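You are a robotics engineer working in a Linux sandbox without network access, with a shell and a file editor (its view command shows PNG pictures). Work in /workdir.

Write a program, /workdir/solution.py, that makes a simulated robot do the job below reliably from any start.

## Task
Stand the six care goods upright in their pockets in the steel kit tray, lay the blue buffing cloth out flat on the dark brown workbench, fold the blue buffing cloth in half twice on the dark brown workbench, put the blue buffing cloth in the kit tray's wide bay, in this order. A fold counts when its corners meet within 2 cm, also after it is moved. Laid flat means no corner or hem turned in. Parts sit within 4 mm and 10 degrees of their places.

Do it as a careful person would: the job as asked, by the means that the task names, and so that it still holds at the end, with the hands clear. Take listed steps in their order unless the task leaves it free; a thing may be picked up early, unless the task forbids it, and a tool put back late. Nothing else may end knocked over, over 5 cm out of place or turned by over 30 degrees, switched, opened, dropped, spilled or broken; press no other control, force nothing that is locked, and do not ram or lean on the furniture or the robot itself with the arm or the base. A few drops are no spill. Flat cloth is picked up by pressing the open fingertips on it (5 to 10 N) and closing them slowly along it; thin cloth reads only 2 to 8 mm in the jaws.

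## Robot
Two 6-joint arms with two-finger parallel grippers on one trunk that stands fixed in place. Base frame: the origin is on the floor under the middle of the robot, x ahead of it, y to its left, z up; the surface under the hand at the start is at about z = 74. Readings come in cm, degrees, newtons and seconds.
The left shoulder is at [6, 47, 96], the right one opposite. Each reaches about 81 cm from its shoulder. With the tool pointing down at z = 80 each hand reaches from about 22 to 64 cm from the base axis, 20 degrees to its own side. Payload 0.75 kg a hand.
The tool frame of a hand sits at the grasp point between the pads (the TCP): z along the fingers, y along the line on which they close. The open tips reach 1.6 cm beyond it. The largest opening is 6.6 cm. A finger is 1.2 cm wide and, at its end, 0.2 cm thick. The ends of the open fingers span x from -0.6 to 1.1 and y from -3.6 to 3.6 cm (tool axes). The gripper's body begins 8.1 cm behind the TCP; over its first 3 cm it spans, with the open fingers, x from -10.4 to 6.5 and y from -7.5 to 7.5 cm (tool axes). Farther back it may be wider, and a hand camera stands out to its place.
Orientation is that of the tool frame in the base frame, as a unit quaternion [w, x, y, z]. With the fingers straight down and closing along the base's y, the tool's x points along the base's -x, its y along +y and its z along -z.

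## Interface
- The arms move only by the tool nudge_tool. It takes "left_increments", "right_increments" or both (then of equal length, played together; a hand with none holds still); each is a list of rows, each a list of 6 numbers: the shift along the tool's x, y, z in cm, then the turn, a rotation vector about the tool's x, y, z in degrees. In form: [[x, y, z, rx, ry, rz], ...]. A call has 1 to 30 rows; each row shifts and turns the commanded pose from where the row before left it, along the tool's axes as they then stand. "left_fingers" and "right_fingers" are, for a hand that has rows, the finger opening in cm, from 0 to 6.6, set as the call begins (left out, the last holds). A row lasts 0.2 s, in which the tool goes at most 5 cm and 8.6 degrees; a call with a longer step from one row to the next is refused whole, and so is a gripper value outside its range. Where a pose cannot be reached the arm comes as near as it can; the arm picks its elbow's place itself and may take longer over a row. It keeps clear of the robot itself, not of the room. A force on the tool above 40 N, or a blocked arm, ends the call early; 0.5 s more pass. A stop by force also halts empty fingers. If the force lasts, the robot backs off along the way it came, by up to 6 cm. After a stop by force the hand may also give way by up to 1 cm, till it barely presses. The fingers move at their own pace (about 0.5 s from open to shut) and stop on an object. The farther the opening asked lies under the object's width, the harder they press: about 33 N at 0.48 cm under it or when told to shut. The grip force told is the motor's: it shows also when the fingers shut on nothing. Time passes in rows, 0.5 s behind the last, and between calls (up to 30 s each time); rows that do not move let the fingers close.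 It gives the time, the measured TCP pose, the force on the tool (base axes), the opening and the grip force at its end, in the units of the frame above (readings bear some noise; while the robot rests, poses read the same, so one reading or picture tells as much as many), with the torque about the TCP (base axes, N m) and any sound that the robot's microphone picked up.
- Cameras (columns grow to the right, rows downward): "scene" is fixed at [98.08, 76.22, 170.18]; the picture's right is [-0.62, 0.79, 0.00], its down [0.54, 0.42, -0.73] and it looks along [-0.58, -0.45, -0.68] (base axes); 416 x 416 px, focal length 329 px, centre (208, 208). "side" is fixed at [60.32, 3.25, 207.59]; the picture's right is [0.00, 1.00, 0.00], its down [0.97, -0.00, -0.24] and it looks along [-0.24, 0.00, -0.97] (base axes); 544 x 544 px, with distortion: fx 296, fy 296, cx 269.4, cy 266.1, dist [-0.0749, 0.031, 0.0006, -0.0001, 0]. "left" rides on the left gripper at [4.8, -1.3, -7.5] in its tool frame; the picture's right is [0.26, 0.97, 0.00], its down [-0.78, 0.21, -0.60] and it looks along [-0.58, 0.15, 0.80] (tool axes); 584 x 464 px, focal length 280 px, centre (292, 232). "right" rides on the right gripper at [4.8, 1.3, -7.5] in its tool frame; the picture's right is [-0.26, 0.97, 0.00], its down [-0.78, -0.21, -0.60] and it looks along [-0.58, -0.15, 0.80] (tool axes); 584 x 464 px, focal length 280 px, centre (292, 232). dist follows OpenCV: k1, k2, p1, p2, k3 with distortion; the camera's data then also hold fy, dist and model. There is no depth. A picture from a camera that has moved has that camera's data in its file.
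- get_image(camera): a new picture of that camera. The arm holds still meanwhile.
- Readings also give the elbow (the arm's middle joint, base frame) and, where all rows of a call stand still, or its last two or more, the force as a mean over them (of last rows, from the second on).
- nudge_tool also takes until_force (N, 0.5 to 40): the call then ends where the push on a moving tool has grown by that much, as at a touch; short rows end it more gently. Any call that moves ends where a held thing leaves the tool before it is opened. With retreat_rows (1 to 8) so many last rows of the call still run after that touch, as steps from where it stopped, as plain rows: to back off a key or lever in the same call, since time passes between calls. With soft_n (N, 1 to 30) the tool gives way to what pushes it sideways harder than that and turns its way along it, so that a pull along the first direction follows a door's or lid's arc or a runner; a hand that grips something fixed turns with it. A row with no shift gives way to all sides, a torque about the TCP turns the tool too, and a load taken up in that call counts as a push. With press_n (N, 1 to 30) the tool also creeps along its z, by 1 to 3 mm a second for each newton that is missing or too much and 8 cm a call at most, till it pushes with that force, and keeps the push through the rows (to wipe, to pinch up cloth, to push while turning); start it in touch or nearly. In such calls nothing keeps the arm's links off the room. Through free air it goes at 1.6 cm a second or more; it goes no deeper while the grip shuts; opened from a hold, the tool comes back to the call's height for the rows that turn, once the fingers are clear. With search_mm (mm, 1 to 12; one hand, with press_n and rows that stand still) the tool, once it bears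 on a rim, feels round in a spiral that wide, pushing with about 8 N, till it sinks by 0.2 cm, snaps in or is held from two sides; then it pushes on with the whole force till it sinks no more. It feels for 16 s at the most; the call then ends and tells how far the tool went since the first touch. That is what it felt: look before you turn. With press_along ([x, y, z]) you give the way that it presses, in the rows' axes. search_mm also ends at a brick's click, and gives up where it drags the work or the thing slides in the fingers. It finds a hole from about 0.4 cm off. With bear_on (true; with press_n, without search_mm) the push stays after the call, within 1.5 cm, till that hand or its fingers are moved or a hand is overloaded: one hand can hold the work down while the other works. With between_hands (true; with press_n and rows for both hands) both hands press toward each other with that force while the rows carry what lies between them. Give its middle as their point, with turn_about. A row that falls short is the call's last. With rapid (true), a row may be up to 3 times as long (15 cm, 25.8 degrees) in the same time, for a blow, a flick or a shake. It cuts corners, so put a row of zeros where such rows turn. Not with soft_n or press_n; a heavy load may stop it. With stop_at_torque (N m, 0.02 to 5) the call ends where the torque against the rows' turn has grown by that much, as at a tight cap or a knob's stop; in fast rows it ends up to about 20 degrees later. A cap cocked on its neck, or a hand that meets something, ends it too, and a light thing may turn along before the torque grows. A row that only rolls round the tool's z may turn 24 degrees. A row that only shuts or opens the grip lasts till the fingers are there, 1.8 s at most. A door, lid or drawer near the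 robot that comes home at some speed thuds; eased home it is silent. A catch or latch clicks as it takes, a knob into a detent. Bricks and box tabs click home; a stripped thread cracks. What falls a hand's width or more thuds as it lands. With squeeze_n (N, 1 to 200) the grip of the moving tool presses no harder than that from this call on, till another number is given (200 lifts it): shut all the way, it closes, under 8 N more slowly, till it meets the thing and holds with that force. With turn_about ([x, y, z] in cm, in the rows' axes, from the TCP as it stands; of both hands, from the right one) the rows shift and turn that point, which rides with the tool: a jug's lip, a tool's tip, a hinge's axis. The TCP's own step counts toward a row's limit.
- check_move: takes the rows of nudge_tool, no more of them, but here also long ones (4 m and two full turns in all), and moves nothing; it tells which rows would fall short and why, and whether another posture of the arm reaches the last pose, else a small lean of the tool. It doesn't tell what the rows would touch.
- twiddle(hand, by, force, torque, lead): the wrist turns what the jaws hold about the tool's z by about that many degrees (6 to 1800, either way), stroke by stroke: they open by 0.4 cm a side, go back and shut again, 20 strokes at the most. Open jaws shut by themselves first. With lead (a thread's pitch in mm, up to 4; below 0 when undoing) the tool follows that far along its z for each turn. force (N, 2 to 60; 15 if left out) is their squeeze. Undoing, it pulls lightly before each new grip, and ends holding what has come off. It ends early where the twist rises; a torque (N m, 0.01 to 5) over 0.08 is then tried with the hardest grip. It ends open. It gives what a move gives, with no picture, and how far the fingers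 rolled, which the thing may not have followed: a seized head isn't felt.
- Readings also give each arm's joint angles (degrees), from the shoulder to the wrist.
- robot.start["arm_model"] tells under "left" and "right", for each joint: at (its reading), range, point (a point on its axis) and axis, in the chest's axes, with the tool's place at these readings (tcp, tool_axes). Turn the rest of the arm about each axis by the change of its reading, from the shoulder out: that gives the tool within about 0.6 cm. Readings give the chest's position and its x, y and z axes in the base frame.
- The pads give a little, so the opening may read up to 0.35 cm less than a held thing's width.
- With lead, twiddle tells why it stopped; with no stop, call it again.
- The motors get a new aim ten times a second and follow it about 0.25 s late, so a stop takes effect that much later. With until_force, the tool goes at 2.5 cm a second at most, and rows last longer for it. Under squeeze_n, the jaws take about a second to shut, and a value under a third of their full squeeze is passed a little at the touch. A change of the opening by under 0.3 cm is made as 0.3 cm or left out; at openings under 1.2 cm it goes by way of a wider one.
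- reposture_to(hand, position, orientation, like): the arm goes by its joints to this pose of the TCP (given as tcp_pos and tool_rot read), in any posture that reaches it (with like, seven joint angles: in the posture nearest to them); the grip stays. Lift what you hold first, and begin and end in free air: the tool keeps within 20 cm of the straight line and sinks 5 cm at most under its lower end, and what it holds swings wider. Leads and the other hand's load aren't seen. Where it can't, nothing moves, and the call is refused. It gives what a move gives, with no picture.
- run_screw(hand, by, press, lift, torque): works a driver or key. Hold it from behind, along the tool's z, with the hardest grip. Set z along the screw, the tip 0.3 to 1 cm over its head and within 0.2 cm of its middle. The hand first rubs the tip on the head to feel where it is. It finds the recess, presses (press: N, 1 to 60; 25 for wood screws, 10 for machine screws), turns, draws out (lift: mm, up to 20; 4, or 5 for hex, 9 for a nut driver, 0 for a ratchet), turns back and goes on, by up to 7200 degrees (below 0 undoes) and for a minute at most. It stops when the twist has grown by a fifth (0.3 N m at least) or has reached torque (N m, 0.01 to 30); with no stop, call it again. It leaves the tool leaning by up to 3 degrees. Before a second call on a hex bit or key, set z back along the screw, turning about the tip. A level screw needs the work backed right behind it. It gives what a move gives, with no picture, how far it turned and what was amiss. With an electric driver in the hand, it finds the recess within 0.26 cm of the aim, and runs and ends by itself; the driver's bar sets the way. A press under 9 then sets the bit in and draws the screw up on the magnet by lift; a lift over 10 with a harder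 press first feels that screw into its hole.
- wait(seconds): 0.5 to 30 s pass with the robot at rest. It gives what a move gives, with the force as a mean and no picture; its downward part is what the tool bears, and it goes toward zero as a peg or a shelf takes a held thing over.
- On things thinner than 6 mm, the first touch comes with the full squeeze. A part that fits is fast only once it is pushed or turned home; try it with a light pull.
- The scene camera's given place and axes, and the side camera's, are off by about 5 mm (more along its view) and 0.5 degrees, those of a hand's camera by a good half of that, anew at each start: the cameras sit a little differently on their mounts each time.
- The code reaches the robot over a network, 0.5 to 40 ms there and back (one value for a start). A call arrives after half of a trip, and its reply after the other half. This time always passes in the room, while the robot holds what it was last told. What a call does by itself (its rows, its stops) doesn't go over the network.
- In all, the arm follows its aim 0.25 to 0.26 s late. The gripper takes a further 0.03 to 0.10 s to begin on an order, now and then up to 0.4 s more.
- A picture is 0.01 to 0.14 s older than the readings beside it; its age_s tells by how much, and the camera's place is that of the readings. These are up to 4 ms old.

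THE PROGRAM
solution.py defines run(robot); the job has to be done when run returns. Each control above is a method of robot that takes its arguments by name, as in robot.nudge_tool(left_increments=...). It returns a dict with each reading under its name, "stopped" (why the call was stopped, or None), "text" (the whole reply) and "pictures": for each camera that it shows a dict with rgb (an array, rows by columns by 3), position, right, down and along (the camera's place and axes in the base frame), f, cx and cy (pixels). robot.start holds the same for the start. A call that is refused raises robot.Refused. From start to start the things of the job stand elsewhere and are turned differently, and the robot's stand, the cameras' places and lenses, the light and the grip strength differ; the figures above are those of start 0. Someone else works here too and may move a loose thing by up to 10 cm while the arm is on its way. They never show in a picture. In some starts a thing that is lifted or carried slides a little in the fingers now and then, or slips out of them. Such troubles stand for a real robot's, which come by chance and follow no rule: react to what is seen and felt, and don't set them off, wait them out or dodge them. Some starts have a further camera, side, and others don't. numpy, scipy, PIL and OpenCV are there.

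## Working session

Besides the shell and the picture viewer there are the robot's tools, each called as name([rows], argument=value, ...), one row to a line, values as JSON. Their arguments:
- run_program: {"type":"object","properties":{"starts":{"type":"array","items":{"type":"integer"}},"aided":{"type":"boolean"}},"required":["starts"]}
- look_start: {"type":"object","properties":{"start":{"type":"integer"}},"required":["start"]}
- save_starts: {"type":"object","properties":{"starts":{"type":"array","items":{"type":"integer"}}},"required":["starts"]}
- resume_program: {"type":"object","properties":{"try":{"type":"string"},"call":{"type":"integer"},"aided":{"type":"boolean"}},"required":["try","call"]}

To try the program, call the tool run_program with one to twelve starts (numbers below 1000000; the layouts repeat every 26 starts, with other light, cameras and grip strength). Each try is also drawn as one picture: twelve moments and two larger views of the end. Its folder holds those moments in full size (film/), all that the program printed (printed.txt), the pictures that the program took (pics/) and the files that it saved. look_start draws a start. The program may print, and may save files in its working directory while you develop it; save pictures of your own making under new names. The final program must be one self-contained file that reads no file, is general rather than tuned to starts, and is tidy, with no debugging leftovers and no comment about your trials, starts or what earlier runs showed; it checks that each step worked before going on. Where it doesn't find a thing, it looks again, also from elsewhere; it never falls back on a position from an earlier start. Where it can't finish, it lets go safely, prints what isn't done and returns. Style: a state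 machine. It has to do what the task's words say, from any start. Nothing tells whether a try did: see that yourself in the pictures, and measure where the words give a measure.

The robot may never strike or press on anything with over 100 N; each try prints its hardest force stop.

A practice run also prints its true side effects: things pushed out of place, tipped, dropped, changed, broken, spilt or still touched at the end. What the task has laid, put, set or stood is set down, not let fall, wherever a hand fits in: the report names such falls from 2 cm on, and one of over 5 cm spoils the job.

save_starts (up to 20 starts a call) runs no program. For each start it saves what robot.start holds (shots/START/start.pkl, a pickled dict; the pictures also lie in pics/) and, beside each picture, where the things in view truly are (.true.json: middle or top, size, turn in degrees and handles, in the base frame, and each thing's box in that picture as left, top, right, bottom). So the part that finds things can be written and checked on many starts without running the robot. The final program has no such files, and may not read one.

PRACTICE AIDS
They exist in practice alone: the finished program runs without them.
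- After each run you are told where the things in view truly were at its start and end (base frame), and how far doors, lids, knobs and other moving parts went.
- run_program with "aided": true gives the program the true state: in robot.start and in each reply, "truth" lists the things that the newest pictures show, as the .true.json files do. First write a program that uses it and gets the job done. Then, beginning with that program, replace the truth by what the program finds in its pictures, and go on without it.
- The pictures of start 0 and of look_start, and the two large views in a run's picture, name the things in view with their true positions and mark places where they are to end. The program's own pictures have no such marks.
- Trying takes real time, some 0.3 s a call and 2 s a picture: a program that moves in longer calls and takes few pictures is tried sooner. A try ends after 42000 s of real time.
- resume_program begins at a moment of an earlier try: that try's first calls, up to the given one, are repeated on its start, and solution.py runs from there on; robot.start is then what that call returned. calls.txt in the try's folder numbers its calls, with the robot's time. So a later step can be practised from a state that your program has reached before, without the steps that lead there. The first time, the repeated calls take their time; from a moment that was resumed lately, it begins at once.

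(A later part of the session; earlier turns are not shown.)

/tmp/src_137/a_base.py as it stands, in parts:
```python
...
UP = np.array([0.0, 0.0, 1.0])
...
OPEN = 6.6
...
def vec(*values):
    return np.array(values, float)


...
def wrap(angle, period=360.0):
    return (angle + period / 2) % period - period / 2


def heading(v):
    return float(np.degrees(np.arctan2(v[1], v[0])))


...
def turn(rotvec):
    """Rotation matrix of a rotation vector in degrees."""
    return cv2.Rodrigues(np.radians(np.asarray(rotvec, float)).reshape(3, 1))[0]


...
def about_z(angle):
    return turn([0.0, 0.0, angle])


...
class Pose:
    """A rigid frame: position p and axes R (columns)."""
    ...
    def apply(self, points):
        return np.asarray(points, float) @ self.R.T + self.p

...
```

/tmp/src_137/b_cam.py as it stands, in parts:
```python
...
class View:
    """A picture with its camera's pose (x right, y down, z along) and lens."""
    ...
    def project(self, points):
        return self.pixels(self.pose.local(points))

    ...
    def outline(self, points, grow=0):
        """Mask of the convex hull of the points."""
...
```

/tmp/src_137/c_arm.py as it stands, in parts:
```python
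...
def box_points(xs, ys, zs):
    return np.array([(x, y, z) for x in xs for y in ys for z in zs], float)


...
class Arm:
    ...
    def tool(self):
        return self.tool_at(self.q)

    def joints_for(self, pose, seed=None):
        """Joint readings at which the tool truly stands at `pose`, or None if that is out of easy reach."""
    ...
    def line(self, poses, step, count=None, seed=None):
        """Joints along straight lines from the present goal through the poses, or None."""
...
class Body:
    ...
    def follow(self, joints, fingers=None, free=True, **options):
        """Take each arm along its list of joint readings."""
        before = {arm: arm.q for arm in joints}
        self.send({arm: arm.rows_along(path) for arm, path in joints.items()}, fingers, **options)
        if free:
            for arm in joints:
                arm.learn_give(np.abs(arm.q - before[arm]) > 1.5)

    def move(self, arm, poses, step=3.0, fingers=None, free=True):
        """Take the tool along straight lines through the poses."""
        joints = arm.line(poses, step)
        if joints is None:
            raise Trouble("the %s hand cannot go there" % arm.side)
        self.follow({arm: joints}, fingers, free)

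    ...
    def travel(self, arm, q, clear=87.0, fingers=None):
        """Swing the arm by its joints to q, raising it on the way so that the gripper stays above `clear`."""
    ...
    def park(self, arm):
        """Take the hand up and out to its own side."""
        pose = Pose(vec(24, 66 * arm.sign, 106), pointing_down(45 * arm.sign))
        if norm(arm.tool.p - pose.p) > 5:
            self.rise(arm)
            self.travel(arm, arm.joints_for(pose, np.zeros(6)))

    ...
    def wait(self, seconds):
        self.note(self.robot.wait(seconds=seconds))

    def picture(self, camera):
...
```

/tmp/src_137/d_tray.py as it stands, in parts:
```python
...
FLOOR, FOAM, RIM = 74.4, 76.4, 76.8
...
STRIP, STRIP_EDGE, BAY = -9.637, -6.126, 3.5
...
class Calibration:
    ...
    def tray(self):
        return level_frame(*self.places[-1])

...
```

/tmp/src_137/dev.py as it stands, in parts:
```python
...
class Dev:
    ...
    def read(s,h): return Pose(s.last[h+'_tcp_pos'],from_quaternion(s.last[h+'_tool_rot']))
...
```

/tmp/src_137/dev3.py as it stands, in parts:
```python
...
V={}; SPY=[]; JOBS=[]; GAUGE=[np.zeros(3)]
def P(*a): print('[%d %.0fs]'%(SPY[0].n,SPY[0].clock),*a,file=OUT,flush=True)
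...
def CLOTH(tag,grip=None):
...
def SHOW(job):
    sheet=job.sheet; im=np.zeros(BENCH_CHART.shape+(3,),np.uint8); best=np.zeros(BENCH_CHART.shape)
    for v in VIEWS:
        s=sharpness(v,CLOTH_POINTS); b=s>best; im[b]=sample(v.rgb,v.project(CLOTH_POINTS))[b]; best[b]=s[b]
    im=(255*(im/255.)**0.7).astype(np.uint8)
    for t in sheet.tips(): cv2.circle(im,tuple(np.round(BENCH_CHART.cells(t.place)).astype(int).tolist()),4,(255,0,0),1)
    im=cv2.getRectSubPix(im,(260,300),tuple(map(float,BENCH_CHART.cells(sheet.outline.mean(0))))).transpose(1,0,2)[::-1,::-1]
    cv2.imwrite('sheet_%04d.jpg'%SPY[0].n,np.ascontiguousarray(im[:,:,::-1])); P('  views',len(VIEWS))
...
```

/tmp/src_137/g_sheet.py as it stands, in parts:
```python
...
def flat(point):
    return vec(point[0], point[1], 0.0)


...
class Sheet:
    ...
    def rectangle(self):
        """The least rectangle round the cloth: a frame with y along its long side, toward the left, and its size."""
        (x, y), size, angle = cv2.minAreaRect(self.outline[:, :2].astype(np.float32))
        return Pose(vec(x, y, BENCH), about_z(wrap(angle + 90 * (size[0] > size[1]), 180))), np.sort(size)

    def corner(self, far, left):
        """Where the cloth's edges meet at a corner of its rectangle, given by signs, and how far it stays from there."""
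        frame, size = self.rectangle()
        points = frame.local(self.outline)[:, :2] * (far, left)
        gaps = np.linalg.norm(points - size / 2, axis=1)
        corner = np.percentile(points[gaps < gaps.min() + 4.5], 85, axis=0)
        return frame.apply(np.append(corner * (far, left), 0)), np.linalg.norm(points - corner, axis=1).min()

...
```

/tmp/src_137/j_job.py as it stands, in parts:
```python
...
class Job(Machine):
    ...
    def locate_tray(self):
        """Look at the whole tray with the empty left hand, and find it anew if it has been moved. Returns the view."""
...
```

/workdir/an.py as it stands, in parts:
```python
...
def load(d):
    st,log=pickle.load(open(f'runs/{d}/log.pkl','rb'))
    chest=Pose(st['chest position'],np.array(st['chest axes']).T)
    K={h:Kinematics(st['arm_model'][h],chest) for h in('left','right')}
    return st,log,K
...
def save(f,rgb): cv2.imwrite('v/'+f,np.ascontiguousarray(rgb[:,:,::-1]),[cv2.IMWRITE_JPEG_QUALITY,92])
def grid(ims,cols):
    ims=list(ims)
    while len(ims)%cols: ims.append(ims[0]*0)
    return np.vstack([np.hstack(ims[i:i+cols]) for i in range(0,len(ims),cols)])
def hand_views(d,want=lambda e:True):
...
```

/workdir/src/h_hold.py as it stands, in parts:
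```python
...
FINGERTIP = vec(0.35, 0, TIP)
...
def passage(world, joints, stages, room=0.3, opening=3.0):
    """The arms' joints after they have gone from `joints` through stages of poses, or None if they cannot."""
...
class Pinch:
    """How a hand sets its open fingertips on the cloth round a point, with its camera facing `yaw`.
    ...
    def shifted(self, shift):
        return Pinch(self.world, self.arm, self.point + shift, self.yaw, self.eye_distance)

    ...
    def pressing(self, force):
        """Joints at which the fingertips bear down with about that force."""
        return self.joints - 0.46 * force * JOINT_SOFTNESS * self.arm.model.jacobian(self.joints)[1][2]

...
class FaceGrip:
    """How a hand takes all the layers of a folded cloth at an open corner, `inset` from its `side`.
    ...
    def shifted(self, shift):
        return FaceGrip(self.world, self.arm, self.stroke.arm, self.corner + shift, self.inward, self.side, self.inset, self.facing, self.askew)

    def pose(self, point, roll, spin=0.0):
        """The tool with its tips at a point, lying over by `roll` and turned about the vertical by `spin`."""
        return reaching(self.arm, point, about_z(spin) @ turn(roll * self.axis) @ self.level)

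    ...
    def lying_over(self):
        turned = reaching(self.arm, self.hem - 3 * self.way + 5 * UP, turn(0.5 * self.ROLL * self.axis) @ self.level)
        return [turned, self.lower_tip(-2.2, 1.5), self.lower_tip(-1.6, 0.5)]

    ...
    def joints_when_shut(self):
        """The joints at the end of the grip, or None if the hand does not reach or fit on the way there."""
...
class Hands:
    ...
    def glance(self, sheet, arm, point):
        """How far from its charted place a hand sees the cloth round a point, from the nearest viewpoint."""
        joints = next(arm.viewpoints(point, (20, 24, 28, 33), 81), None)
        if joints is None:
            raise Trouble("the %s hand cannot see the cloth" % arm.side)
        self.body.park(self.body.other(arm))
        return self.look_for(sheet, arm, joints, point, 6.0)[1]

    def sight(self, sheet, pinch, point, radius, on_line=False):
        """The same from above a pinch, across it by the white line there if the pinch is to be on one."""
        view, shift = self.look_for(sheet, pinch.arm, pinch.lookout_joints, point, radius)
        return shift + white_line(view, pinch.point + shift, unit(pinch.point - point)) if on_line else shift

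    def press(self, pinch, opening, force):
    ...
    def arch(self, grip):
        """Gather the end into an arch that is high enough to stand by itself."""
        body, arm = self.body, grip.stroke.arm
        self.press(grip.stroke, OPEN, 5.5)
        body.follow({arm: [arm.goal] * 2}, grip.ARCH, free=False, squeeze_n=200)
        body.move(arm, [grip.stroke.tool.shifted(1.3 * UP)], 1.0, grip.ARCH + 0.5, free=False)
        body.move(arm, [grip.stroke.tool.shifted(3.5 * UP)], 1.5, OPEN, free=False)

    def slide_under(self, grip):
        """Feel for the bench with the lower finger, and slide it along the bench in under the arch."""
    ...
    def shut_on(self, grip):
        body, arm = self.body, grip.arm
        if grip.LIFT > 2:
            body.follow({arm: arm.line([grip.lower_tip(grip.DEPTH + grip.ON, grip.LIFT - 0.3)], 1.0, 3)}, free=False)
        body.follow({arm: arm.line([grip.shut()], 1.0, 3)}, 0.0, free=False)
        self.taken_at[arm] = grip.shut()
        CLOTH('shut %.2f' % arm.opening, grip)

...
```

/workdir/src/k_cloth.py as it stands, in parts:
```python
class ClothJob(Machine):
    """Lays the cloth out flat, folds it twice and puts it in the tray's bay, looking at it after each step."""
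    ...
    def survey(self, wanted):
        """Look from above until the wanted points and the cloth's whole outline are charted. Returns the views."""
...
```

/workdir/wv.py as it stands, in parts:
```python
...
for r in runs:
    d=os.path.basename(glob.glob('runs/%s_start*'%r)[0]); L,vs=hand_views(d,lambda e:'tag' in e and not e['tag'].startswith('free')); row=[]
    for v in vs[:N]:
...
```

```bash
cd /workdir && cat > exp/q2.py <<'EOF'
def swivel(self):
    body,sheet,world,hands=self.body,self.sheet,self.world,self.hands
    frame,size=sheet.rectangle(); arm=self.right; body.park(self.left); CLOTH('decide')
    spin=V.get('spin',180.0); shift=vec(*V.get('shift',(2,0)),0); best=None
    for yaw in heading(frame.R[:,1])+np.array([0,180,90,-90,45,-45,135,-135]):
        ps=[Pinch(world,arm,frame.p+s*shift,yaw+s*spin,20.0) for s in np.linspace(0,1,28)]
        if all(p.joints is not None for p in ps) and np.abs(np.diff([p.joints for p in ps],axis=0)).max()<20: best=ps; break
    P('SWIVEL',yaw,ps[0].joints,ps[-1].joints)
    body.travel(arm,arm.joints_for(ps[0].tool.shifted(7*UP),ps[0].joints),79,OPEN)
    F=V.get('F',4.0); hands.press(ps[0],OPEN,F)
    for part in np.array_split(np.arange(1,28),3):
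        body.follow({arm:[ps[i].pressing(F) for i in part]},free=False); P('  F',arm.force,arm.tool.apply(FINGERTIP))
    body.move(arm,[ps[-1].tool.shifted(2*UP),ps[-1].tool.shifted(8*UP)],1.5,free=False)
    self.open_side,self.open_end=about_z(spin)@self.open_side,about_z(spin)@self.open_end
    self.expected=frame.p+shift+box_points(np.arange(-12,12,2.),np.arange(-14,14,2.),(0,))
    self.survey(self.expected); CLOTH('decide'); SHOW(self); P('  shape',self.sheet.rectangle())
    return None if V.get('only') else self.fold_once

def spine_lay(world,grip,size,way,roll):
    along=way*world.tray.R[:,1]; spin=wrap(heading(along)-heading(grip.inward))
    rear=world.tray.apply((BAY,0,FLOOR))+11.9*along; L=size[1]-V.get('short',1.8); end=V.get('end',20.6)
    at=lambda s,h,r:grip.pose(rear-s*along+h*UP,r,spin)
    high=grip.hem+28*UP; r0=V.get('r0',30)
    path=V.get('path',((-5,0.3),(0,-1.5),(5,-4.5),(10,-7.3),(14,-10),(17.5,-13.5)))
    first=rear-path[0][0]*along
    carrying=[grip.pose(grip.hem+6*UP+2*grip.way,45),grip.pose(grip.hem+14*UP+6*grip.way,35),grip.pose(high+8*grip.way,r0)]
    carrying+=[grip.pose(high+8*grip.way+f*flat(first-high-8*grip.way),r0,f*spin) for f in np.linspace(0,1,7)[1:]]
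    laying=[at(s,L+h,r0) for s,h in path]+[at(end-0.6,2.8,roll),at(end,1.4,roll)]
    tip=rear-end*along
    return carrying,laying,[at(end+1.2,3.6,roll),at(end+1.8,6,roll*0.7),at(end+1.8,12,roll*0.3)]

def spine_stow(self):
    body,sheet,world,hands,arm=self.body,self.sheet,self.world,self.hands,self.left
    self.job.locate_tray()
    frame,size=sheet.rectangle(); left=-np.sign(frame.R[:,1]@self.open_end); far=-np.sign(frame.R[:,0]@self.open_side)
    a,b=sheet.corner(far,left)[0],sheet.corner(-far,left)[0]; inward=-left*frame.R[:,1]; side=far*frame.R[:,0]
    mid=(a+b)/2+V.get('off',0)*side; pts=sheet.outline[np.abs((sheet.outline-mid)@side)<1.5]; mid=mid+inward*((pts-mid)@inward).min()
    FaceGrip.DEPTH,FaceGrip.ON,FaceGrip.LIFT=V.get('depth',1.8),V.get('on',0.2),V.get('lift',1.2); plan=None
    for facing,way,roll in itertools.product((90,-90),V.get('ways',(-1,1)),(V.get('roll',35),25)):
        grip=FaceGrip(world,arm,arm,mid,inward,side,0.0,facing,0); grip.stroke=Pinch(world,self.right,mid+5*inward,0); j=grip.joints_when_shut()
        if j is not None and passage(world,j,[[p] for part in spine_lay(world,grip,size,way,roll) for p in part],0.1,1.4): plan=grip,way,roll; break
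    P('SPINE',mid,size,plan and (facing,way,roll),dict(WHY))
    if not plan: return None
    grip=grip.shifted(hands.glance(sheet,arm,mid))
    body.travel(arm,arm.joints_for(grip.lying_over()[0].shifted(5*UP),np.zeros(6)),80)
    body.move(arm,grip.lying_over(),2.5,grip.GAPE); hands.slide_under(grip); CLOTH('in',grip); hands.shut_on(grip)
    carrying,laying,withdrawing=spine_lay(world,grip,size,way,roll)
    body.move(arm,carrying[:3],2.5,free=False); body.picture('scene'); CLOTH('hang')
    body.move(arm,carrying[3:],2.5,free=False); body.wait(1.0); body.picture('scene'); P('  opening',arm.opening)
    body.move(arm,laying[:3],2.0,free=False); body.picture('scene'); CLOTH('down')
    body.move(arm,laying[3:],2.0,free=False); body.picture('scene'); CLOTH('down')
    body.follow({arm:arm.line([laying[-1].shifted(0.4*UP)],1.0,2)},2.4,free=False); hands.taken_at.clear()
    body.move(arm,withdrawing,1.5,free=False)
    return self.check_bay
swivel.__name__='stow'; ClothJob.stow=swivel
spine_stow.__name__='fold_once'; ClothJob.fold_once=spine_stow
EOF
echo "spin=180" > variants.txt; ./mk.sh src/[a-k]_*.py src/dev3.py exp/q2.py; cat mk.sh; cat an.py | head -40
```

```text
#!/bin/bash
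cat "$@" > solution.py; python3 -c "import ast;ast.parse(open('solution.py').read())"
import sys,pickle,json,glob,os
for _f in sorted(glob.glob('/workdir/src/[a-z]_*.py')): exec(compile(open(_f).read(),_f,'exec'))
np.set_printoptions(linewidth=200,suppress=True,precision=2)
def load(d):
    st,log=pickle.load(open(f'runs/{d}/log.pkl','rb'))
    chest=Pose(st['chest position'],np.array(st['chest axes']).T)
    K={h:Kinematics(st['arm_model'][h],chest) for h in('left','right')}
    return st,log,K
def rd(r,h): return Pose(r[h+'_tcp_pos'],from_quaternion(r[h+'_tool_rot']))
def shot(s):
    st=pickle.load(open(f'shots/{s}/start.pkl','rb')); th={}
    for f in sorted(glob.glob(f'shots/{s}/pics/*.true.json')):
        for t in json.load(open(f))['things']: th[(t['name'],tuple(t.get('centre',t.get('top'))))]=t
    return st,list(th.values())
def named(th,n): return [t for t in th if t['name']==n]
def save(f,rgb): cv2.imwrite('v/'+f,np.ascontiguousarray(rgb[:,:,::-1]),[cv2.IMWRITE_JPEG_QUALITY,92])
def grid(ims,cols):
    ims=list(ims)
    while len(ims)%cols: ims.append(ims[0]*0)
    return np.vstack([np.hstack(ims[i:i+cols]) for i in range(0,len(ims),cols)])
def hand_views(d,want=lambda e:True):
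    L=pickle.load(open(f'runs/{d}/log.pkl','rb')); out=[]
    fs=sorted([f[:-4] for f in glob.glob(f'runs/{d}/pics/*.png') if f.endswith(('_left.png','_right.png'))],key=lambda f:int(os.path.basename(f).split('_')[0]))
    fs=fs[-len(L['log']):]
    for e,f in zip(L['log'],fs):
        assert f.endswith(e["side"])
        if not want(e): continue
        j=json.load(open(f+'.json')); j['rgb']=cv2.imread(f+'.png')[:,:,::-1]
        v=View(j); v.given=v.pose; v.pose=Pose(*e['pose']); v.q=e['q']; v.e=e; v.bench_tint=e.get('tint',v.bench_tint); v.f=f; v.n=e['n']; v.side=e['side']
        v.tool=v.pose@Pose(*e['mount']).inverse()
        for side in(-1,1): v.hide(v.tool.apply(finger_points(side,e['opening'])),6)
        out.append(v)
    return L,out
TRUE={'bottle':'polish bottle','jar':'wax jar','bar':'buffing bar','block':'scouring block','brush':'hand brush'}
def draw(im,v,t,col=(0,255,255),k=1,off=(0,0)):
    for c,_,px in t.drawn(v): cv2.polylines(im,[np.round(((px+0.5-off)*k-0.5)*16).astype(np.int32)],True,col,1,cv2.LINE_AA,4)
def crop(v,ts,size=260,r=6.0,c=None):
    c=ts[0].middle if c is None else c; p=v.project(c); r=v.focal[0]*r/v.pose.local(c)[2]; k=size/2/r; off=p+0.5-r
    im=cv2.warpAffine(v.rgb,np.array([[k,0,(0.5-off[0])*k-0.5],[0,k,(0.5-off[1])*k-0.5]]),(size,size),flags=cv2.INTER_CUBIC)
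    im=(255*(im/255.)**0.75).astype(np.uint8)
```

resume_program(try="138_start9", call=320, aided=true)

```text
start 9: the program ran to its end; ended at 665 s after 49 calls; force stops 0; side effects: none; picture: runs/142_start9/film.png
truly, at the start (base frame, cm): steel kit tray middle [37.7, 30.6, 75.4], turned -90.0 degrees; polish bottle middle [58.1, 51.8, 78.4], turned -51.0 degrees; wax jar middle [66.2, 19.2, 76.0], turned 170.0 degrees; buffing bar middle [59.6, 37.8, 77.1], turned -96.0 degrees; buffing bar middle [75.8, 47.4, 77.1], turned 123.0 degrees; scouring block middle [58.9, 43.6, 76.3], turned 135.0 degrees; hand brush middle [54.4, 17.9, 76.5], turned -58.0 degrees; blue buffing cloth middle [44.3, -0.5, 76.3], its own corners [[46.8, -5.8, 74.1], [55.5, -4.8, 74.1], [48.4, -5.9, 78.7], [31.8, 4.2, 74.1]], 21% lying open; dark brown workbench top [60.0, -20.5, 74.0], turned -90.0 degrees; kit tray's wide bay top [37.7, 27.1, 74.4], turned -90.0 degrees; sleeve nut middle [88.9, 34.0, 93.5], turned -90.0 degrees; washer middle [89.9, 34.0, 93.0], turned -90.0 degrees
truly, at the end (base frame, cm): steel kit tray middle [37.7, 30.5, 75.4], turned -90.0 degrees; polish bottle middle [58.1, 51.8, 78.4], turned -51.0 degrees; wax jar middle [66.2, 19.2, 76.0], turned 170.0 degrees; buffing bar middle [59.6, 37.8, 77.1], turned -96.0 degrees; buffing bar middle [75.8, 47.4, 77.1], turned 123.0 degrees; scouring block middle [58.9, 43.6, 76.3], turned 135.0 degrees; hand brush middle [54.4, 17.9, 76.5], turned -58.0 degrees; blue buffing cloth middle [38.5, 26.9, 74.9], its own corners [[28.2, 34.2, 74.5], [26.6, 32.2, 74.5], [29.8, 33.9, 75.2], [31.2, 33.4, 75.2]], 29% lying open; dark brown workbench top [60.0, -20.5, 74.0], turned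 -90.0 degrees; kit tray's wide bay top [37.7, 27.0, 74.4], turned -90.0 degrees
```

```bash
cd /workdir && cut -c1-250 runs/142_start9/out.txt; cat > sc.py <<'EOF'
exec(open('an.py').read())
# hand views with tags + scene crops of the last run
r=sys.argv[1]; d=os.path.basename(glob.glob('runs/%s_start*'%r)[0]); L,vs=hand_views(d,lambda e:'tag' in e); ims=[]
for v in vs[-6:]:
    im=(255*(v.rgb/255.)**0.7).astype(np.uint8); im=im[0:330,130:470] if v.e['tag']!='bay' else im[0:388,92:492]; im=cv2.resize(im,(320,310),interpolation=cv2.INTER_AREA); cv2.putText(im,r+' '+v.e['tag'],(3,14),0,0.5,(255,255,0),1); ims.append(im)
fs=sorted(glob.glob('runs/%s/pics/*_scene.png'%d),key=lambda f:int(os.path.basename(f).split('_')[0]))[-int(sys.argv[2]) if len(sys.argv)>2 else -6:]
for f in fs:
    j=json.load(open(f[:-4]+'.json')); j['rgb']=cv2.imread(f)[:,:,::-1]; v=View(j); c=v.project(vec(38,20,85)).astype(int)
    ims.append(cv2.resize((255*(v.rgb/255.)**0.7).astype(np.uint8)[max(c[1]-65,0):c[1]+65,max(c[0]-67,0):c[0]+67],(320,310),interpolation=cv2.INTER_CUBIC))
save('a.jpg',grid(ims,4))
EOF
python3 sc.py 142
```

```text
[320 589s] REVIVED /workdir/runs/138_start9/ck_320.pkz 0.05 stow
[320 589s] VARIANT spin=180
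[320 589s] KEPT stow
[320 589s] TRUE decide open 0.27 top 76.0 [[41.0, -4.5, 0.1], [41.3, -5.0, 0.2], [42.2, -4.3, 0.4], [41.3, -5.7, 0.6]] gaps [0.6 0.8 1.2 1.3 1.3 1.7] level 1.7
[320 589s] SWIVEL 274.289155960083 [ 46.46  35.93  98.7    1.1   47.93 130.44] [ 45.04  38.34  93.77   0.96  50.44 -50.87]
[323 598s]   pressed right lean 0.0 [-0.  -0.   0.3] F 7.5
[324 600s]   F [-1.7 -0.6  4.4] [ 36.09 -14.69  74.49]
[325 603s]   F [-1.2 -0.4  3.7] [ 36.8  -14.63  74.53]
[326 605s]   F [-1.5 -0.7  5.2] [ 37.37 -14.7   74.5 ]
[330 610s] TRUE decide open 0.27 top 75.9 [[31.0, -25.5, 0.1], [30.8, -24.9, 0.2], [29.8, -25.6, 0.5], [30.8, -24.2, 0.7]] gaps [0.6 0.9 1.3 1.3 1.4 1.7] level 1.7
[330 610s]   views 1
[330 610s]   shape (<<run_path>.Pose object at 0x7eff8a149610>, array([16.12, 20.3 ]))
[330 610s] KEPT fold_once
[333 617s]   tray share 0.93 1 314 [0. 0. 0.] [-0.02  0.01 -0.09 -0.43 -0.16 -0.11]
[333 617s] SPINE [36.7 -5.  74. ] [16.12 20.3 ] (90, -1, 25) {'room left walls': 1}
[335 621s]   offset [-0.17 -0.4 ] misfit 0.4 cloth 53
[339 626s] TRUE arch in [20.  19.4 20.  18.7] side [-6.1 -6.3 -7.3 -6.3] z [0.1 0.2 0.5 0.7] top 75.9 max 1.7
[340 628s]   touch [-1.07  0.29] [-6.2 11.6 14.3]
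[341 630s]   slid [0.51 0.3 ] [-2.7  6.1  4.5]
[342 631s]   in [1.84 0.93]
[343 631s] TRUE in in [20.2 19.7 20.2 18.9] side [-6.  -6.3 -7.2 -6.3] z [0.1 0.2 0.5 0.7] top 76.7 max 1.7
[345 633s] TRUE shut 0.30 in [20.  19.4 19.6 18.3] side [-6.  -6.2 -7.  -6.1] z [0.1 0.2 0.5 0.7] top 77.2 max 1.8
[348 636s] TRUE hang x [40.8 41.1 42.7 42.4] y [-6.1 -4.7 -5.8 -5.2] z [ 6.9  6.1  9.1 11. ] top 103.3 max 5.1
[351 642s]   opening 0.28
[354 644s] TRUE down x [-6.1 -4.  -6.  -5.3] y [-15.7 -16.5 -16.1 -15.3] z [-3.5 -4.7 -1.4 -0.2] top 89.6 max 4.8
[357 648s] TRUE down x [-7.1 -5.1 -6.8 -6.3] y [ -9.5 -11.1  -7.9  -6.5] z [0.1 0.1 0.9 0.8] top 77.4 max 4.8
[359 651s]   why {'room left walls': 1}
[361 654s]   tray share 0.91 1 299 [0. 0. 0.] [ 0.   -0.   -0.08 -0.42 -0.19  0.07]
[362 654s] TRUE FINAL x [-7.2 -5.1 -6.9 -6.4] y [ -9.5 -11.1  -7.9  -6.5] z [0.1 0.1 0.8 0.8] top 76.9 max 4.8
[368 661s] DONE [None, None, None, None, None, None]
[369 665s] END ['flat', 'first fold', 'second fold'] {'spread': 7, 'pull': 3, 'trouble': 1, 'first fold': 1, 'second fold': 1}
[369 665s] real 161.4814257621765
```

View /workdir/v/a.jpg

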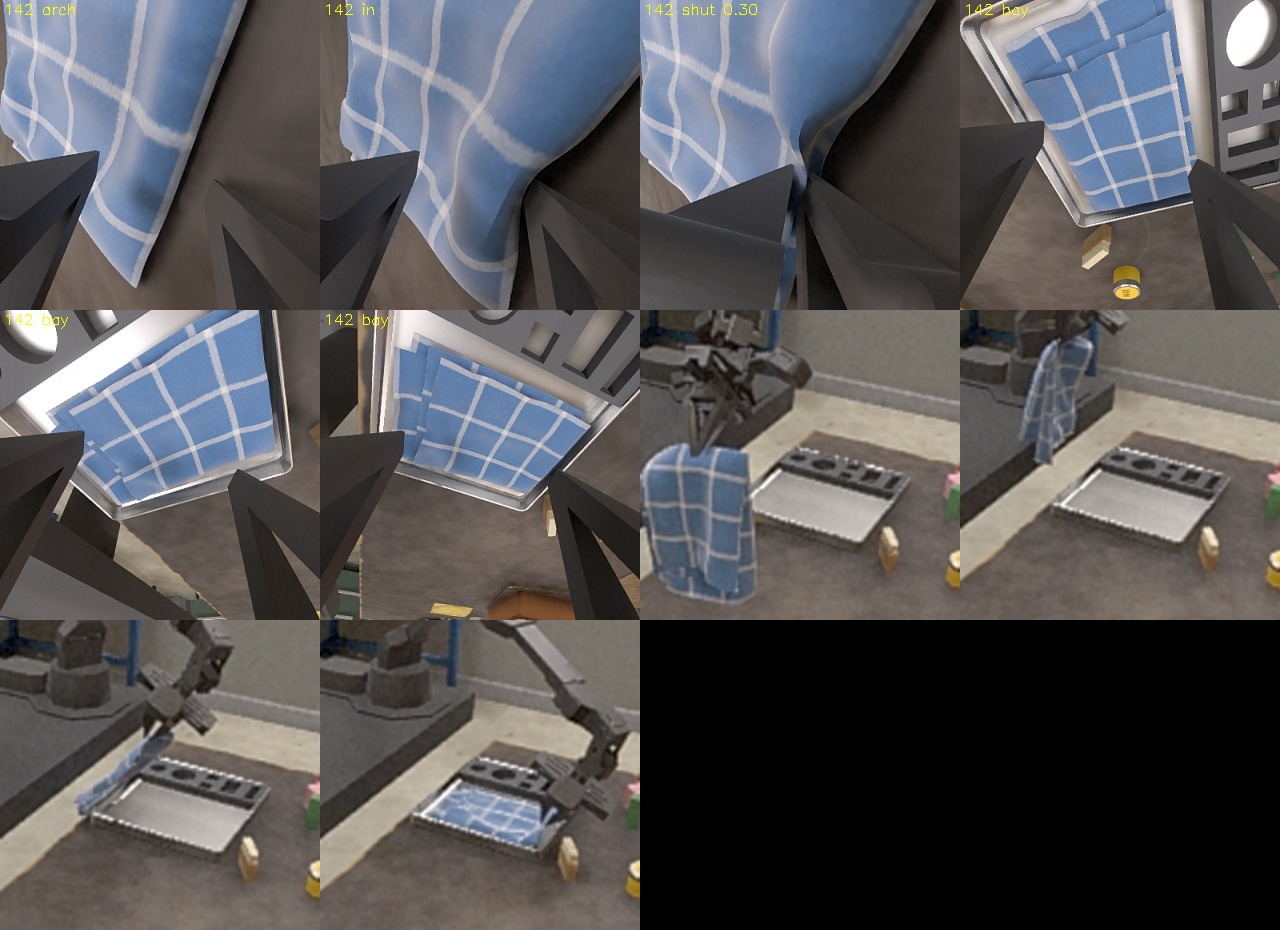

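```bash
cd /workdir
python3 - <<'EOF'
s=open('exp/q2.py').read()
s=s.replace("""    grip=grip.shifted(hands.glance(sheet,arm,mid))
    body.travel(arm,arm.joints_for(grip.lying_over()[0].shifted(5*UP),np.zeros(6)),80)
    body.move(arm,grip.lying_over(),2.5,grip.GAPE); hands.slide_under(grip); CLOTH('in',grip); hands.shut_on(grip)
""","""    mode=V.get('mode','arch'); grip=FaceGrip(world,arm,arm,mid,inward,side,0.0,facing,0)
    shift=hands.sight(sheet,grip.stroke,mid,11.0); grip=grip.shifted(shift)
    if mode=='arch':
        grip.stroke=grip.stroke.shifted(V.get('deep',0.3)*grip.way); hands.arch(grip)
        body.move(arm,grip.lying_over(),2.5,grip.GAPE); hands.slide_under(grip); CLOTH('in',grip); hands.shut_on(grip)
    else:
        d,t=V.get('d',3.5),V.get('t',0.55)
        def astride(w,force=None,up=0):
            phi=min(np.degrees(np.arcsin(min(t/max(w,0.1),1)))+V.get('more',1.5),V.get('most',20)); R=turn(phi*grip.axis)@grip.level
            tip=grip.hem+d*grip.way+(max(w,0.8)*np.sin(np.radians(phi))+0.1+up)*UP
            p=Pinch(world,arm,tip,0); p.tool=Pose(tip-R@(FINGERTIP+vec(0,np.sign(R[2,1])*max(w,0.8)/2,0)),R); p.joints=arm.joints_for(p.tool,arm.goal); return p
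        w0=d+1.3; body.move(arm,[astride(w0,up=5).tool],2.5,w0); hands.press(astride(w0),w0,V.get('F',7)); CLOTH('in press',grip)
        for w in list(np.arange(w0-1.0,1.2,-1.0))+[0.0]:
            with contextlib.suppress(Slip): body.follow({arm:np.linspace(arm.goal,astride(w).pressing(V.get('F',7)),3)[1:]},w,free=False,squeeze_n=200)
            P('  w',w,arm.opening,arm.force)
            if 1.2<w<2.3: CLOTH('in half',grip)
        CLOTH('shut %.2f'%arm.opening,grip)
        with contextlib.suppress(Slip): body.move(arm,[astride(0,up=2).tool],1.0,free=False)
""")
s=s.replace("(V.get('roll',35),25)","(V.get('roll',35),25,18)").replace("V.get('depth',1.8),V.get('on',0.2)","V.get('depth',2.6),V.get('on',0.2)")
s=s.replace("grip.pose(grip.hem+6*UP+2*grip.way,45),grip.pose(grip.hem+14*UP+6*grip.way,35)","grip.pose(grip.hem+6*UP+3*grip.way,r0+10),grip.pose(grip.hem+14*UP+6*grip.way,r0)")
open('exp/q2.py','w').write(s)
EOF
printf "mode='arch',short=2.6,end=20.0\nmode='sq',d=3.8,short=3.6,end=19.0,roll=20,r0=20\n" > variants.txt; ./mk.sh src/[a-k]_*.py src/dev3.py exp/q2.py
```

```text
(no output)
```

resume_program(try="142_start9", call=330, aided=true)

```text
start 9: the program ran to its end; ended at 671 s after 43 calls; force stops 0; side effects: none; picture: runs/143_start9/film.png
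truly, at the start (base frame, cm): steel kit tray middle [37.7, 30.6, 75.4], turned -90.0 degrees; polish bottle middle [58.1, 51.8, 78.4], turned -51.0 degrees; wax jar middle [66.2, 19.2, 76.0], turned 170.0 degrees; buffing bar middle [59.6, 37.8, 77.1], turned -96.0 degrees; buffing bar middle [75.8, 47.4, 77.1], turned 123.0 degrees; scouring block middle [58.9, 43.6, 76.3], turned 135.0 degrees; hand brush middle [54.4, 17.9, 76.5], turned -58.0 degrees; blue buffing cloth middle [44.3, -0.5, 76.3], its own corners [[46.8, -5.8, 74.1], [55.5, -4.8, 74.1], [48.4, -5.9, 78.7], [31.8, 4.2, 74.1]], 21% lying open; dark brown workbench top [60.0, -20.5, 74.0], turned -90.0 degrees; kit tray's wide bay top [37.7, 27.1, 74.4], turned -90.0 degrees; sleeve nut middle [88.9, 34.0, 93.5], turned -90.0 degrees; washer middle [89.9, 34.0, 93.0], turned -90.0 degrees
truly, at the end (base frame, cm): steel kit tray middle [37.9, 30.5, 75.4], turned -90.0 degrees; polish bottle middle [58.1, 51.8, 78.4], turned -51.0 degrees; wax jar middle [66.2, 19.2, 76.0], turned 170.0 degrees; buffing bar middle [59.6, 37.8, 77.1], turned -96.0 degrees; buffing bar middle [75.8, 47.4, 77.1], turned 123.0 degrees; scouring block middle [58.9, 43.6, 76.3], turned 135.0 degrees; hand brush middle [54.4, 17.9, 76.5], turned -58.0 degrees; blue buffing cloth middle [39.4, 27.2, 74.8], its own corners [[30.2, 34.8, 74.5], [29.7, 34.8, 74.7], [28.8, 32.8, 75.3], [30.8, 32.8, 75.5]], 27% lying open; dark brown workbench top [60.0, -20.5, 74.0], turned -90.0 degrees; kit tray's wide bay top [37.9, 27.0, 74.4], turned -90.0 degrees
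```

resume_program(try="142_start9", call=330, aided=true)

```text
start 9: the program ran to its end; ended at 626 s after 8 calls; force stops 0; side effects: ck cloth is still touched; picture: runs/144_start9/film.png
truly, at the start (base frame, cm): steel kit tray middle [37.7, 30.6, 75.4], turned -90.0 degrees; polish bottle middle [58.1, 51.8, 78.4], turned -51.0 degrees; wax jar middle [66.2, 19.2, 76.0], turned 170.0 degrees; buffing bar middle [59.6, 37.8, 77.1], turned -96.0 degrees; buffing bar middle [75.8, 47.4, 77.1], turned 123.0 degrees; scouring block middle [58.9, 43.6, 76.3], turned 135.0 degrees; hand brush middle [54.4, 17.9, 76.5], turned -58.0 degrees; blue buffing cloth middle [44.3, -0.5, 76.3], its own corners [[46.8, -5.8, 74.1], [55.5, -4.8, 74.1], [48.4, -5.9, 78.7], [31.8, 4.2, 74.1]], 21% lying open; dark brown workbench top [60.0, -20.5, 74.0], turned -90.0 degrees; kit tray's wide bay top [37.7, 27.1, 74.4], turned -90.0 degrees; sleeve nut middle [88.9, 34.0, 93.5], turned -90.0 degrees; washer middle [89.9, 34.0, 93.0], turned -90.0 degrees
truly, at the end (base frame, cm): steel kit tray middle [37.7, 30.6, 75.4], turned -90.0 degrees; polish bottle middle [58.1, 51.8, 78.4], turned -51.0 degrees; wax jar middle [66.2, 19.2, 76.0], turned 170.0 degrees; buffing bar middle [59.6, 37.8, 77.1], turned -96.0 degrees; buffing bar middle [75.8, 47.4, 77.1], turned 123.0 degrees; scouring block middle [58.9, 43.6, 76.3], turned 135.0 degrees; hand brush middle [54.4, 17.9, 76.5], turned -58.0 degrees; blue buffing cloth middle [36.9, -15.2, 74.4], its own corners [[30.8, -25.2, 74.1], [30.6, -24.6, 74.2], [29.6, -25.3, 74.5], [30.6, -23.9, 74.7]], 27% lying open; dark brown workbench top [60.0, -20.5, 74.0], turned -90.0 degrees;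 kit tray's wide bay top [37.7, 27.1, 74.4], turned -90.0 degrees; washer middle [70.8, -24.7, 76.0], turned -90.0 degrees; sleeve nut middle [72.8, -22.5, 76.3], turned 36.0 degrees; sleeve nut middle [74.6, -21.7, 76.4], turned -83.0 degrees; washer middle [73.0, -26.3, 76.8], turned -90.0 degrees; wide washer middle [75.7, -23.0, 76.0], turned 131.0 degrees; wide washer middle [72.2, -29.5, 76.6], turned -88.0 degrees
EXC
```

```bash
cd /workdir && for r in 143 144; do cut -c1-200 runs/${r}_start9/out.txt | grep -v "tray share\|KEPT\|DONE\|END\|why"; done; cat > sc2.py <<'EOF'
exec(open('an.py').read())
ims=[]
for r in sys.argv[1:]:
    d=os.path.basename(glob.glob('runs/%s_start*'%r)[0]); L,vs=hand_views(d,lambda e:'tag' in e); row=[]
    for v in [v for v in vs if v.e['tag']!='bay'][-3:]+[v for v in vs if v.e['tag']=='bay'][-1:]:
        im=(255*(v.rgb/255.)**0.65).astype(np.uint8); im=im[0:330,130:470] if v.e['tag']!='bay' else im[0:388,92:492]; im=cv2.resize(im,(320,310),interpolation=cv2.INTER_AREA); cv2.putText(im,r+' '+v.e['tag'],(3,14),0,0.5,(255,255,0),1); row.append(im)
    ims+=row+[row[0]*0]*(4-len(row))
save('a.jpg',grid(ims,4))
EOF
python3 sc2.py 143 144
```

```text
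[330 610s] REVIVED /workdir/runs/142_start9/ck_330.pkz 0.09 fold_once
[330 610s] VARIANT mode='arch',short=2.6,end=20.0
[333 617s] SPINE [36.7 -5.  74. ] [16.12 20.3 ] (90, -1, 35) {}
[335 620s]   offset [ 0.03 -0.39] misfit 1.4 cloth 143
[337 623s]   pressed left lean 16.0 [ 0.2 -0.1  0.4] F 10.4
[343 632s] TRUE arch in [19.8 19.2 19.7 18.2] side [-6.3 -6.6 -7.6 -6.9] z [0.1 0.2 0.4 0.7] top 76.1 max 1.8
[344 634s]   touch [-1.06  0.29] [-6.8 11.9 15. ]
[345 636s]   slid [1.25 0.32] [-1.4  4.   2.5]
[346 637s]   in [2.7  0.91]
[347 637s] TRUE in in [19.8 19.3 19.7 18.3] side [-6.3 -6.6 -7.6 -6.9] z [0.1 0.2 0.4 0.7] top 77.7 max 1.7
[349 638s] TRUE shut 0.30 in [20.1 19.5 20.  18.2] side [-6.3 -6.6 -7.3 -6.8] z [0.1 0.2 0.4 0.7] top 77.3 max 2.1
[352 641s] TRUE hang x [40.4 40.4 42.6 42.4] y [-5.6 -5.9 -4.8 -4.4] z [ 9.2  9.9  9.5 12. ] top 104.1 max 3.6
[355 647s]   opening 0.3
[358 650s] TRUE down x [-7.5 -8.  -6.1 -5.5] y [-15.1 -15.4 -17.  -15.9] z [-0.8 -1.2 -1.5  0.3] top 89.9 max 3.0
[361 653s] TRUE down x [-7.7 -7.7 -5.6 -5.8] y [-7.7 -8.1 -9.1 -7. ] z [0.1 0.3 1.  1.1] top 78.2 max 2.6
[366 659s] TRUE FINAL x [-7.8 -7.8 -5.8 -5.8] y [-7.7 -8.2 -9.1 -7.1] z [0.1 0.3 0.9 1.1] top 76.4 max 2.6
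[373 671s] real 187.8307478427887
[330 610s] REVIVED /workdir/runs/142_start9/ck_330.pkz 0.04 fold_once
[330 610s] VARIANT mode='sq',d=3.8,short=3.6,end=19.0,roll=20,r0=20
[333 617s] SPINE [36.7 -5.  74. ] [16.12 20.3 ] (90, -1, 20) {}
[335 620s]   offset [ 0.02 -0.4 ] misfit 1.3 cloth 142
[338 626s] Traceback (most recent call last):
  File "solution.py", line 3203, in run
    try: main(robot)
         ~~~~^^^^^^^
  File "solution.py", line 3200, in main
    ~~~~~~~^^^^^^^^^^^^^^^^^^^^
  File "solution.py", line 3185, in drive
    try: state=state()
               ~~~~~^^
  File "solution.py", line 3262, in spine_stow
    w0=d+1.3; body.move(arm,[astride(w0,up=5).tool],2.5,w0); hands.press(astride(w0),w0,V.get('F',7)); CLOTH('in press',grip)
                                                             ~~~~~~~~~~~^^^^^^^^^^^^^^^^^^^^^^^^^^^^^
  File "solution.py", line 2002, in press
    P('  pressed', arm.side, 'lean', pinch.lean, (arm.tool.p - pinch.tool.p).round(1), 'F', arm.force[2])
                                     ^^^^^^^^^^
AttributeError: 'Pinch' object has no attribute 'lean'

[338 626s] real 13.382365703582764Traceback (most recent call last):
  File "/workdir/sc2.py", line 7, in <module>
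    ims+=row+[row[0]*0]*(4-len(row))
              ~~~^^^
IndexError: list index out of range
```

View /workdir/v/a.jpg

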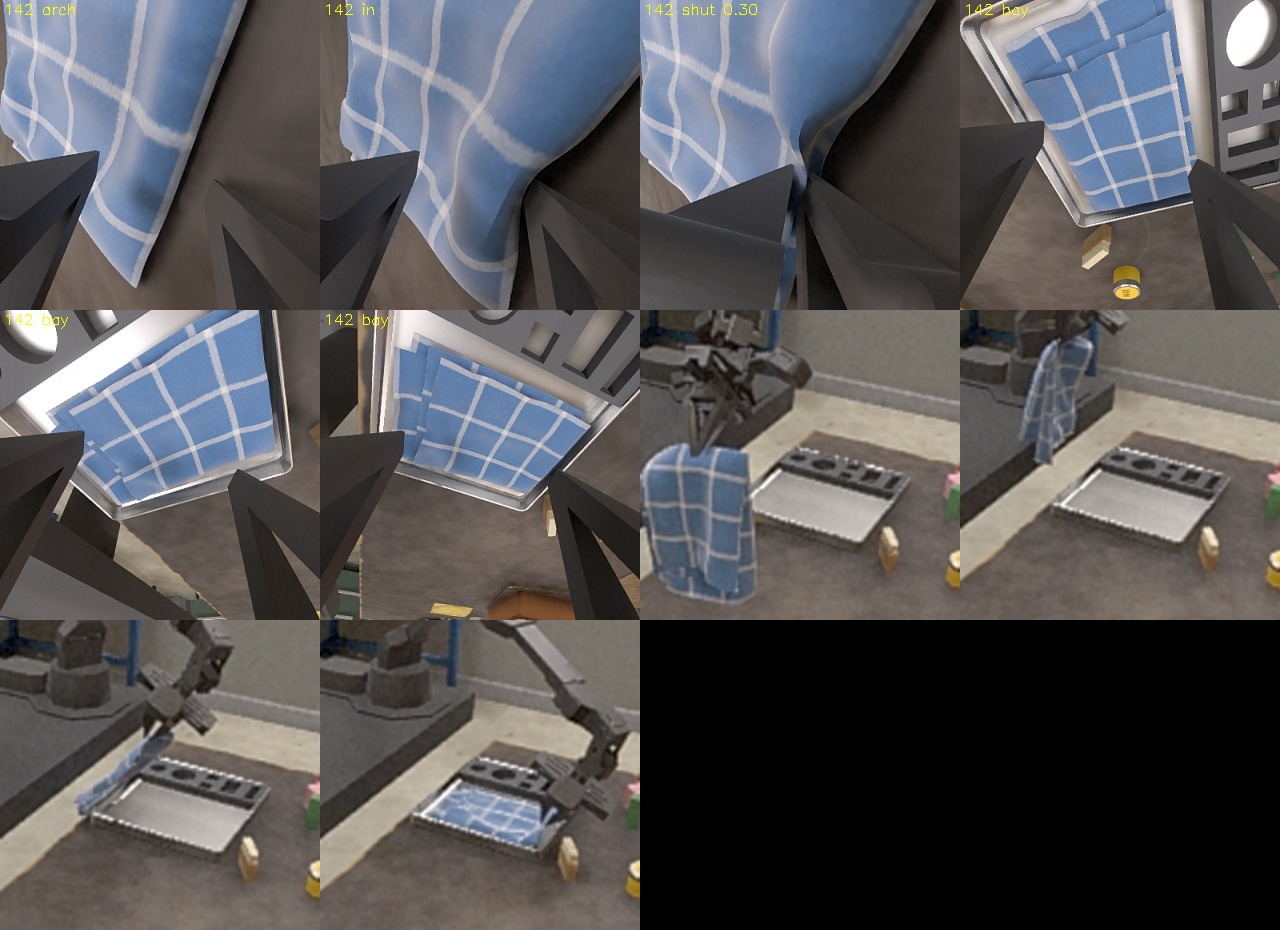

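```bash
cd /workdir && sed -i "s/p=Pinch(world,arm,tip,0); p.tool=/p=Pinch(world,arm,tip,0); p.lean=0; p.tool=/" exp/q2.py && ./mk.sh src/[a-k]_*.py src/dev3.py exp/q2.py && echo "mode='sq',d=3.8,short=3.6,end=19.0,roll=20,r0=20" > variants.txt && python3 sc.py 143
```

```text
(no output)
```

View /workdir/v/a.jpg

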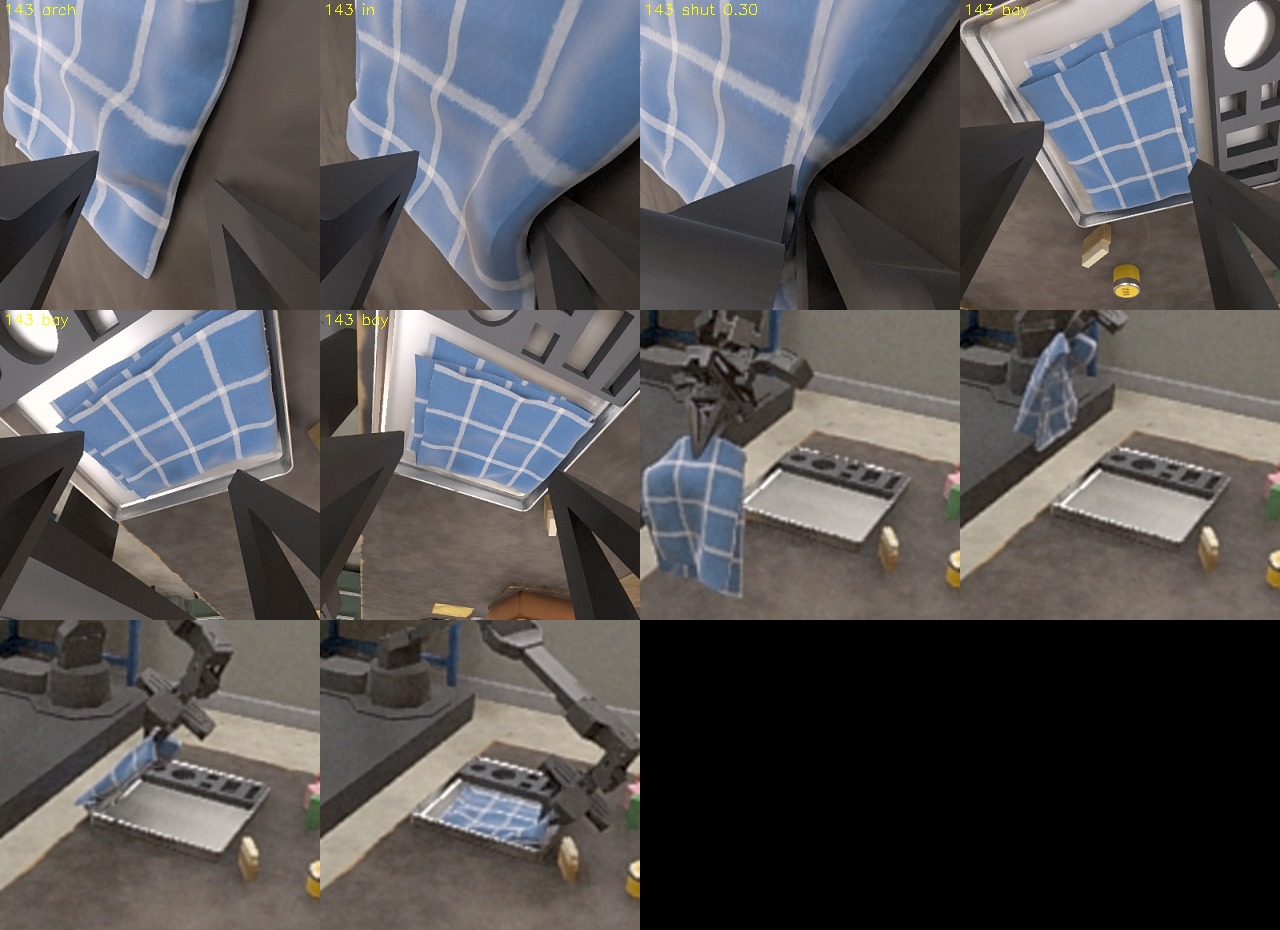

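resume_program(try="142_start9", call=330, aided=true)

```text
start 9: the program ran to its end; ended at 666 s after 41 calls; force stops 0; side effects: none; picture: runs/145_start9/film.png
truly, at the start (base frame, cm): steel kit tray middle [37.7, 30.6, 75.4], turned -90.0 degrees; polish bottle middle [58.1, 51.8, 78.4], turned -51.0 degrees; wax jar middle [66.2, 19.2, 76.0], turned 170.0 degrees; buffing bar middle [59.6, 37.8, 77.1], turned -96.0 degrees; buffing bar middle [75.8, 47.4, 77.1], turned 123.0 degrees; scouring block middle [58.9, 43.6, 76.3], turned 135.0 degrees; hand brush middle [54.4, 17.9, 76.5], turned -58.0 degrees; blue buffing cloth middle [44.3, -0.5, 76.3], its own corners [[46.8, -5.8, 74.1], [55.5, -4.8, 74.1], [48.4, -5.9, 78.7], [31.8, 4.2, 74.1]], 21% lying open; dark brown workbench top [60.0, -20.5, 74.0], turned -90.0 degrees; kit tray's wide bay top [37.7, 27.1, 74.4], turned -90.0 degrees; sleeve nut middle [88.9, 34.0, 93.5], turned -90.0 degrees; washer middle [89.9, 34.0, 93.0], turned -90.0 degrees
truly, at the end (base frame, cm): steel kit tray middle [37.7, 30.6, 75.4], turned -90.0 degrees; polish bottle middle [58.1, 51.8, 78.4], turned -51.0 degrees; wax jar middle [66.2, 19.2, 76.0], turned 170.0 degrees; buffing bar middle [59.6, 37.8, 77.1], turned -96.0 degrees; buffing bar middle [75.8, 47.4, 77.1], turned 123.0 degrees; scouring block middle [58.9, 43.6, 76.3], turned 135.0 degrees; hand brush middle [54.4, 17.9, 76.5], turned -58.0 degrees; blue buffing cloth middle [33.8, 26.7, 76.0], its own corners [[26.1, 34.6, 74.9], [31.6, 21.9, 74.5], [20.1, 26.5, 72.4], [29.1, 33.9, 74.7]], 24% lying open; dark brown workbench top [60.0, -20.5, 74.0], turned -90.0 degrees; kit tray's wide bay top [37.7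, 27.1, 74.4], turned -90.0 degrees
```

```bash
cd /workdir && for r in 145; do cut -c1-200 runs/${r}_start9/out.txt | grep -v "tray share\|KEPT\|DONE\|END\|why"; done; python3 sc2.py 145
```

```text
[330 610s] REVIVED /workdir/runs/144_start9/ck_330.pkz 0.00 fold_once
[330 610s] VARIANT mode='sq',d=3.8,short=3.6,end=19.0,roll=20,r0=20
[333 617s] SPINE [36.7 -5.  74. ] [16.12 20.3 ] (90, -1, 20) {}
[335 620s]   offset [ 0.14 -0.41] misfit 1.3 cloth 142
[338 626s]   pressed left lean 0 [-0.1  0.3  0. ] F 12.3
[339 626s] TRUE in press in [20.  19.4 20.  18.7] side [-6.4 -6.6 -7.6 -6.6] z [0.1 0.2 0.5 0.7] top 75.9 max 1.7
[340 627s]   w 4.1 4.12 [-3.6  8.4  7.7]
[341 628s]   w 3.0999999999999996 2.94 [-0.7  1.7  7.1]
[342 629s] EXTRA nudge_tool {'stopped in row 2 (left hand)': 'the held thing left the tool; the commanded pose is now the measured one'}
[342 629s] STOPPED nudge_tool stopped in row 2 (left hand): the held thing left the tool; the commanded pose is now the measured one
[343 630s]   w 2.0999999999999996 1.94 [ 1.  -1.5  0. ]
[344 630s] TRUE in half in [20.3 19.6 20.2 18.9] side [-6.5 -6.7 -7.7 -6.7] z [0.1 0.2 0.5 0.7] top 76.0 max 1.6
[345 632s]   w 0.0 0.22 [ 2.3 -1.1  4.2]
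[346 632s] TRUE shut 0.22 in [21.4 20.9 21.4 19.3] side [-6.3 -6.6 -7.5 -6.8] z [0.1 0.2 0.5 0.7] top 76.0 max 2.2
[350 636s] TRUE hang x [41.7 34.  41.4 42.1] y [-2.1  2.4  5.9 -0.5] z [ 6.2 -0.3  0.7 10.2] top 102.6 max 13.6
[353 642s]   opening 0.2
[356 645s] TRUE down x [-4.5  4.8  2.6 -4.4] y [-16.8  -9.7 -19.2 -15.7] z [ -5.    0.1 -11.3  -2.1] top 87.6 max 14.9
[359 648s] TRUE down x [-7.4  5.2  0.6 -6.5] y [-11.5  -6.  -17.7  -8.5] z [ 0.6  0.1 -1.6  0.3] top 79.7 max 13.8
[364 654s] TRUE FINAL x [-7.4  5.2  0.7 -6.8] y [-11.6  -6.1 -17.6  -8.6] z [ 0.5  0.1 -2.   0.3] top 79.5 max 13.8
[371 666s] real 119.334721326828
```

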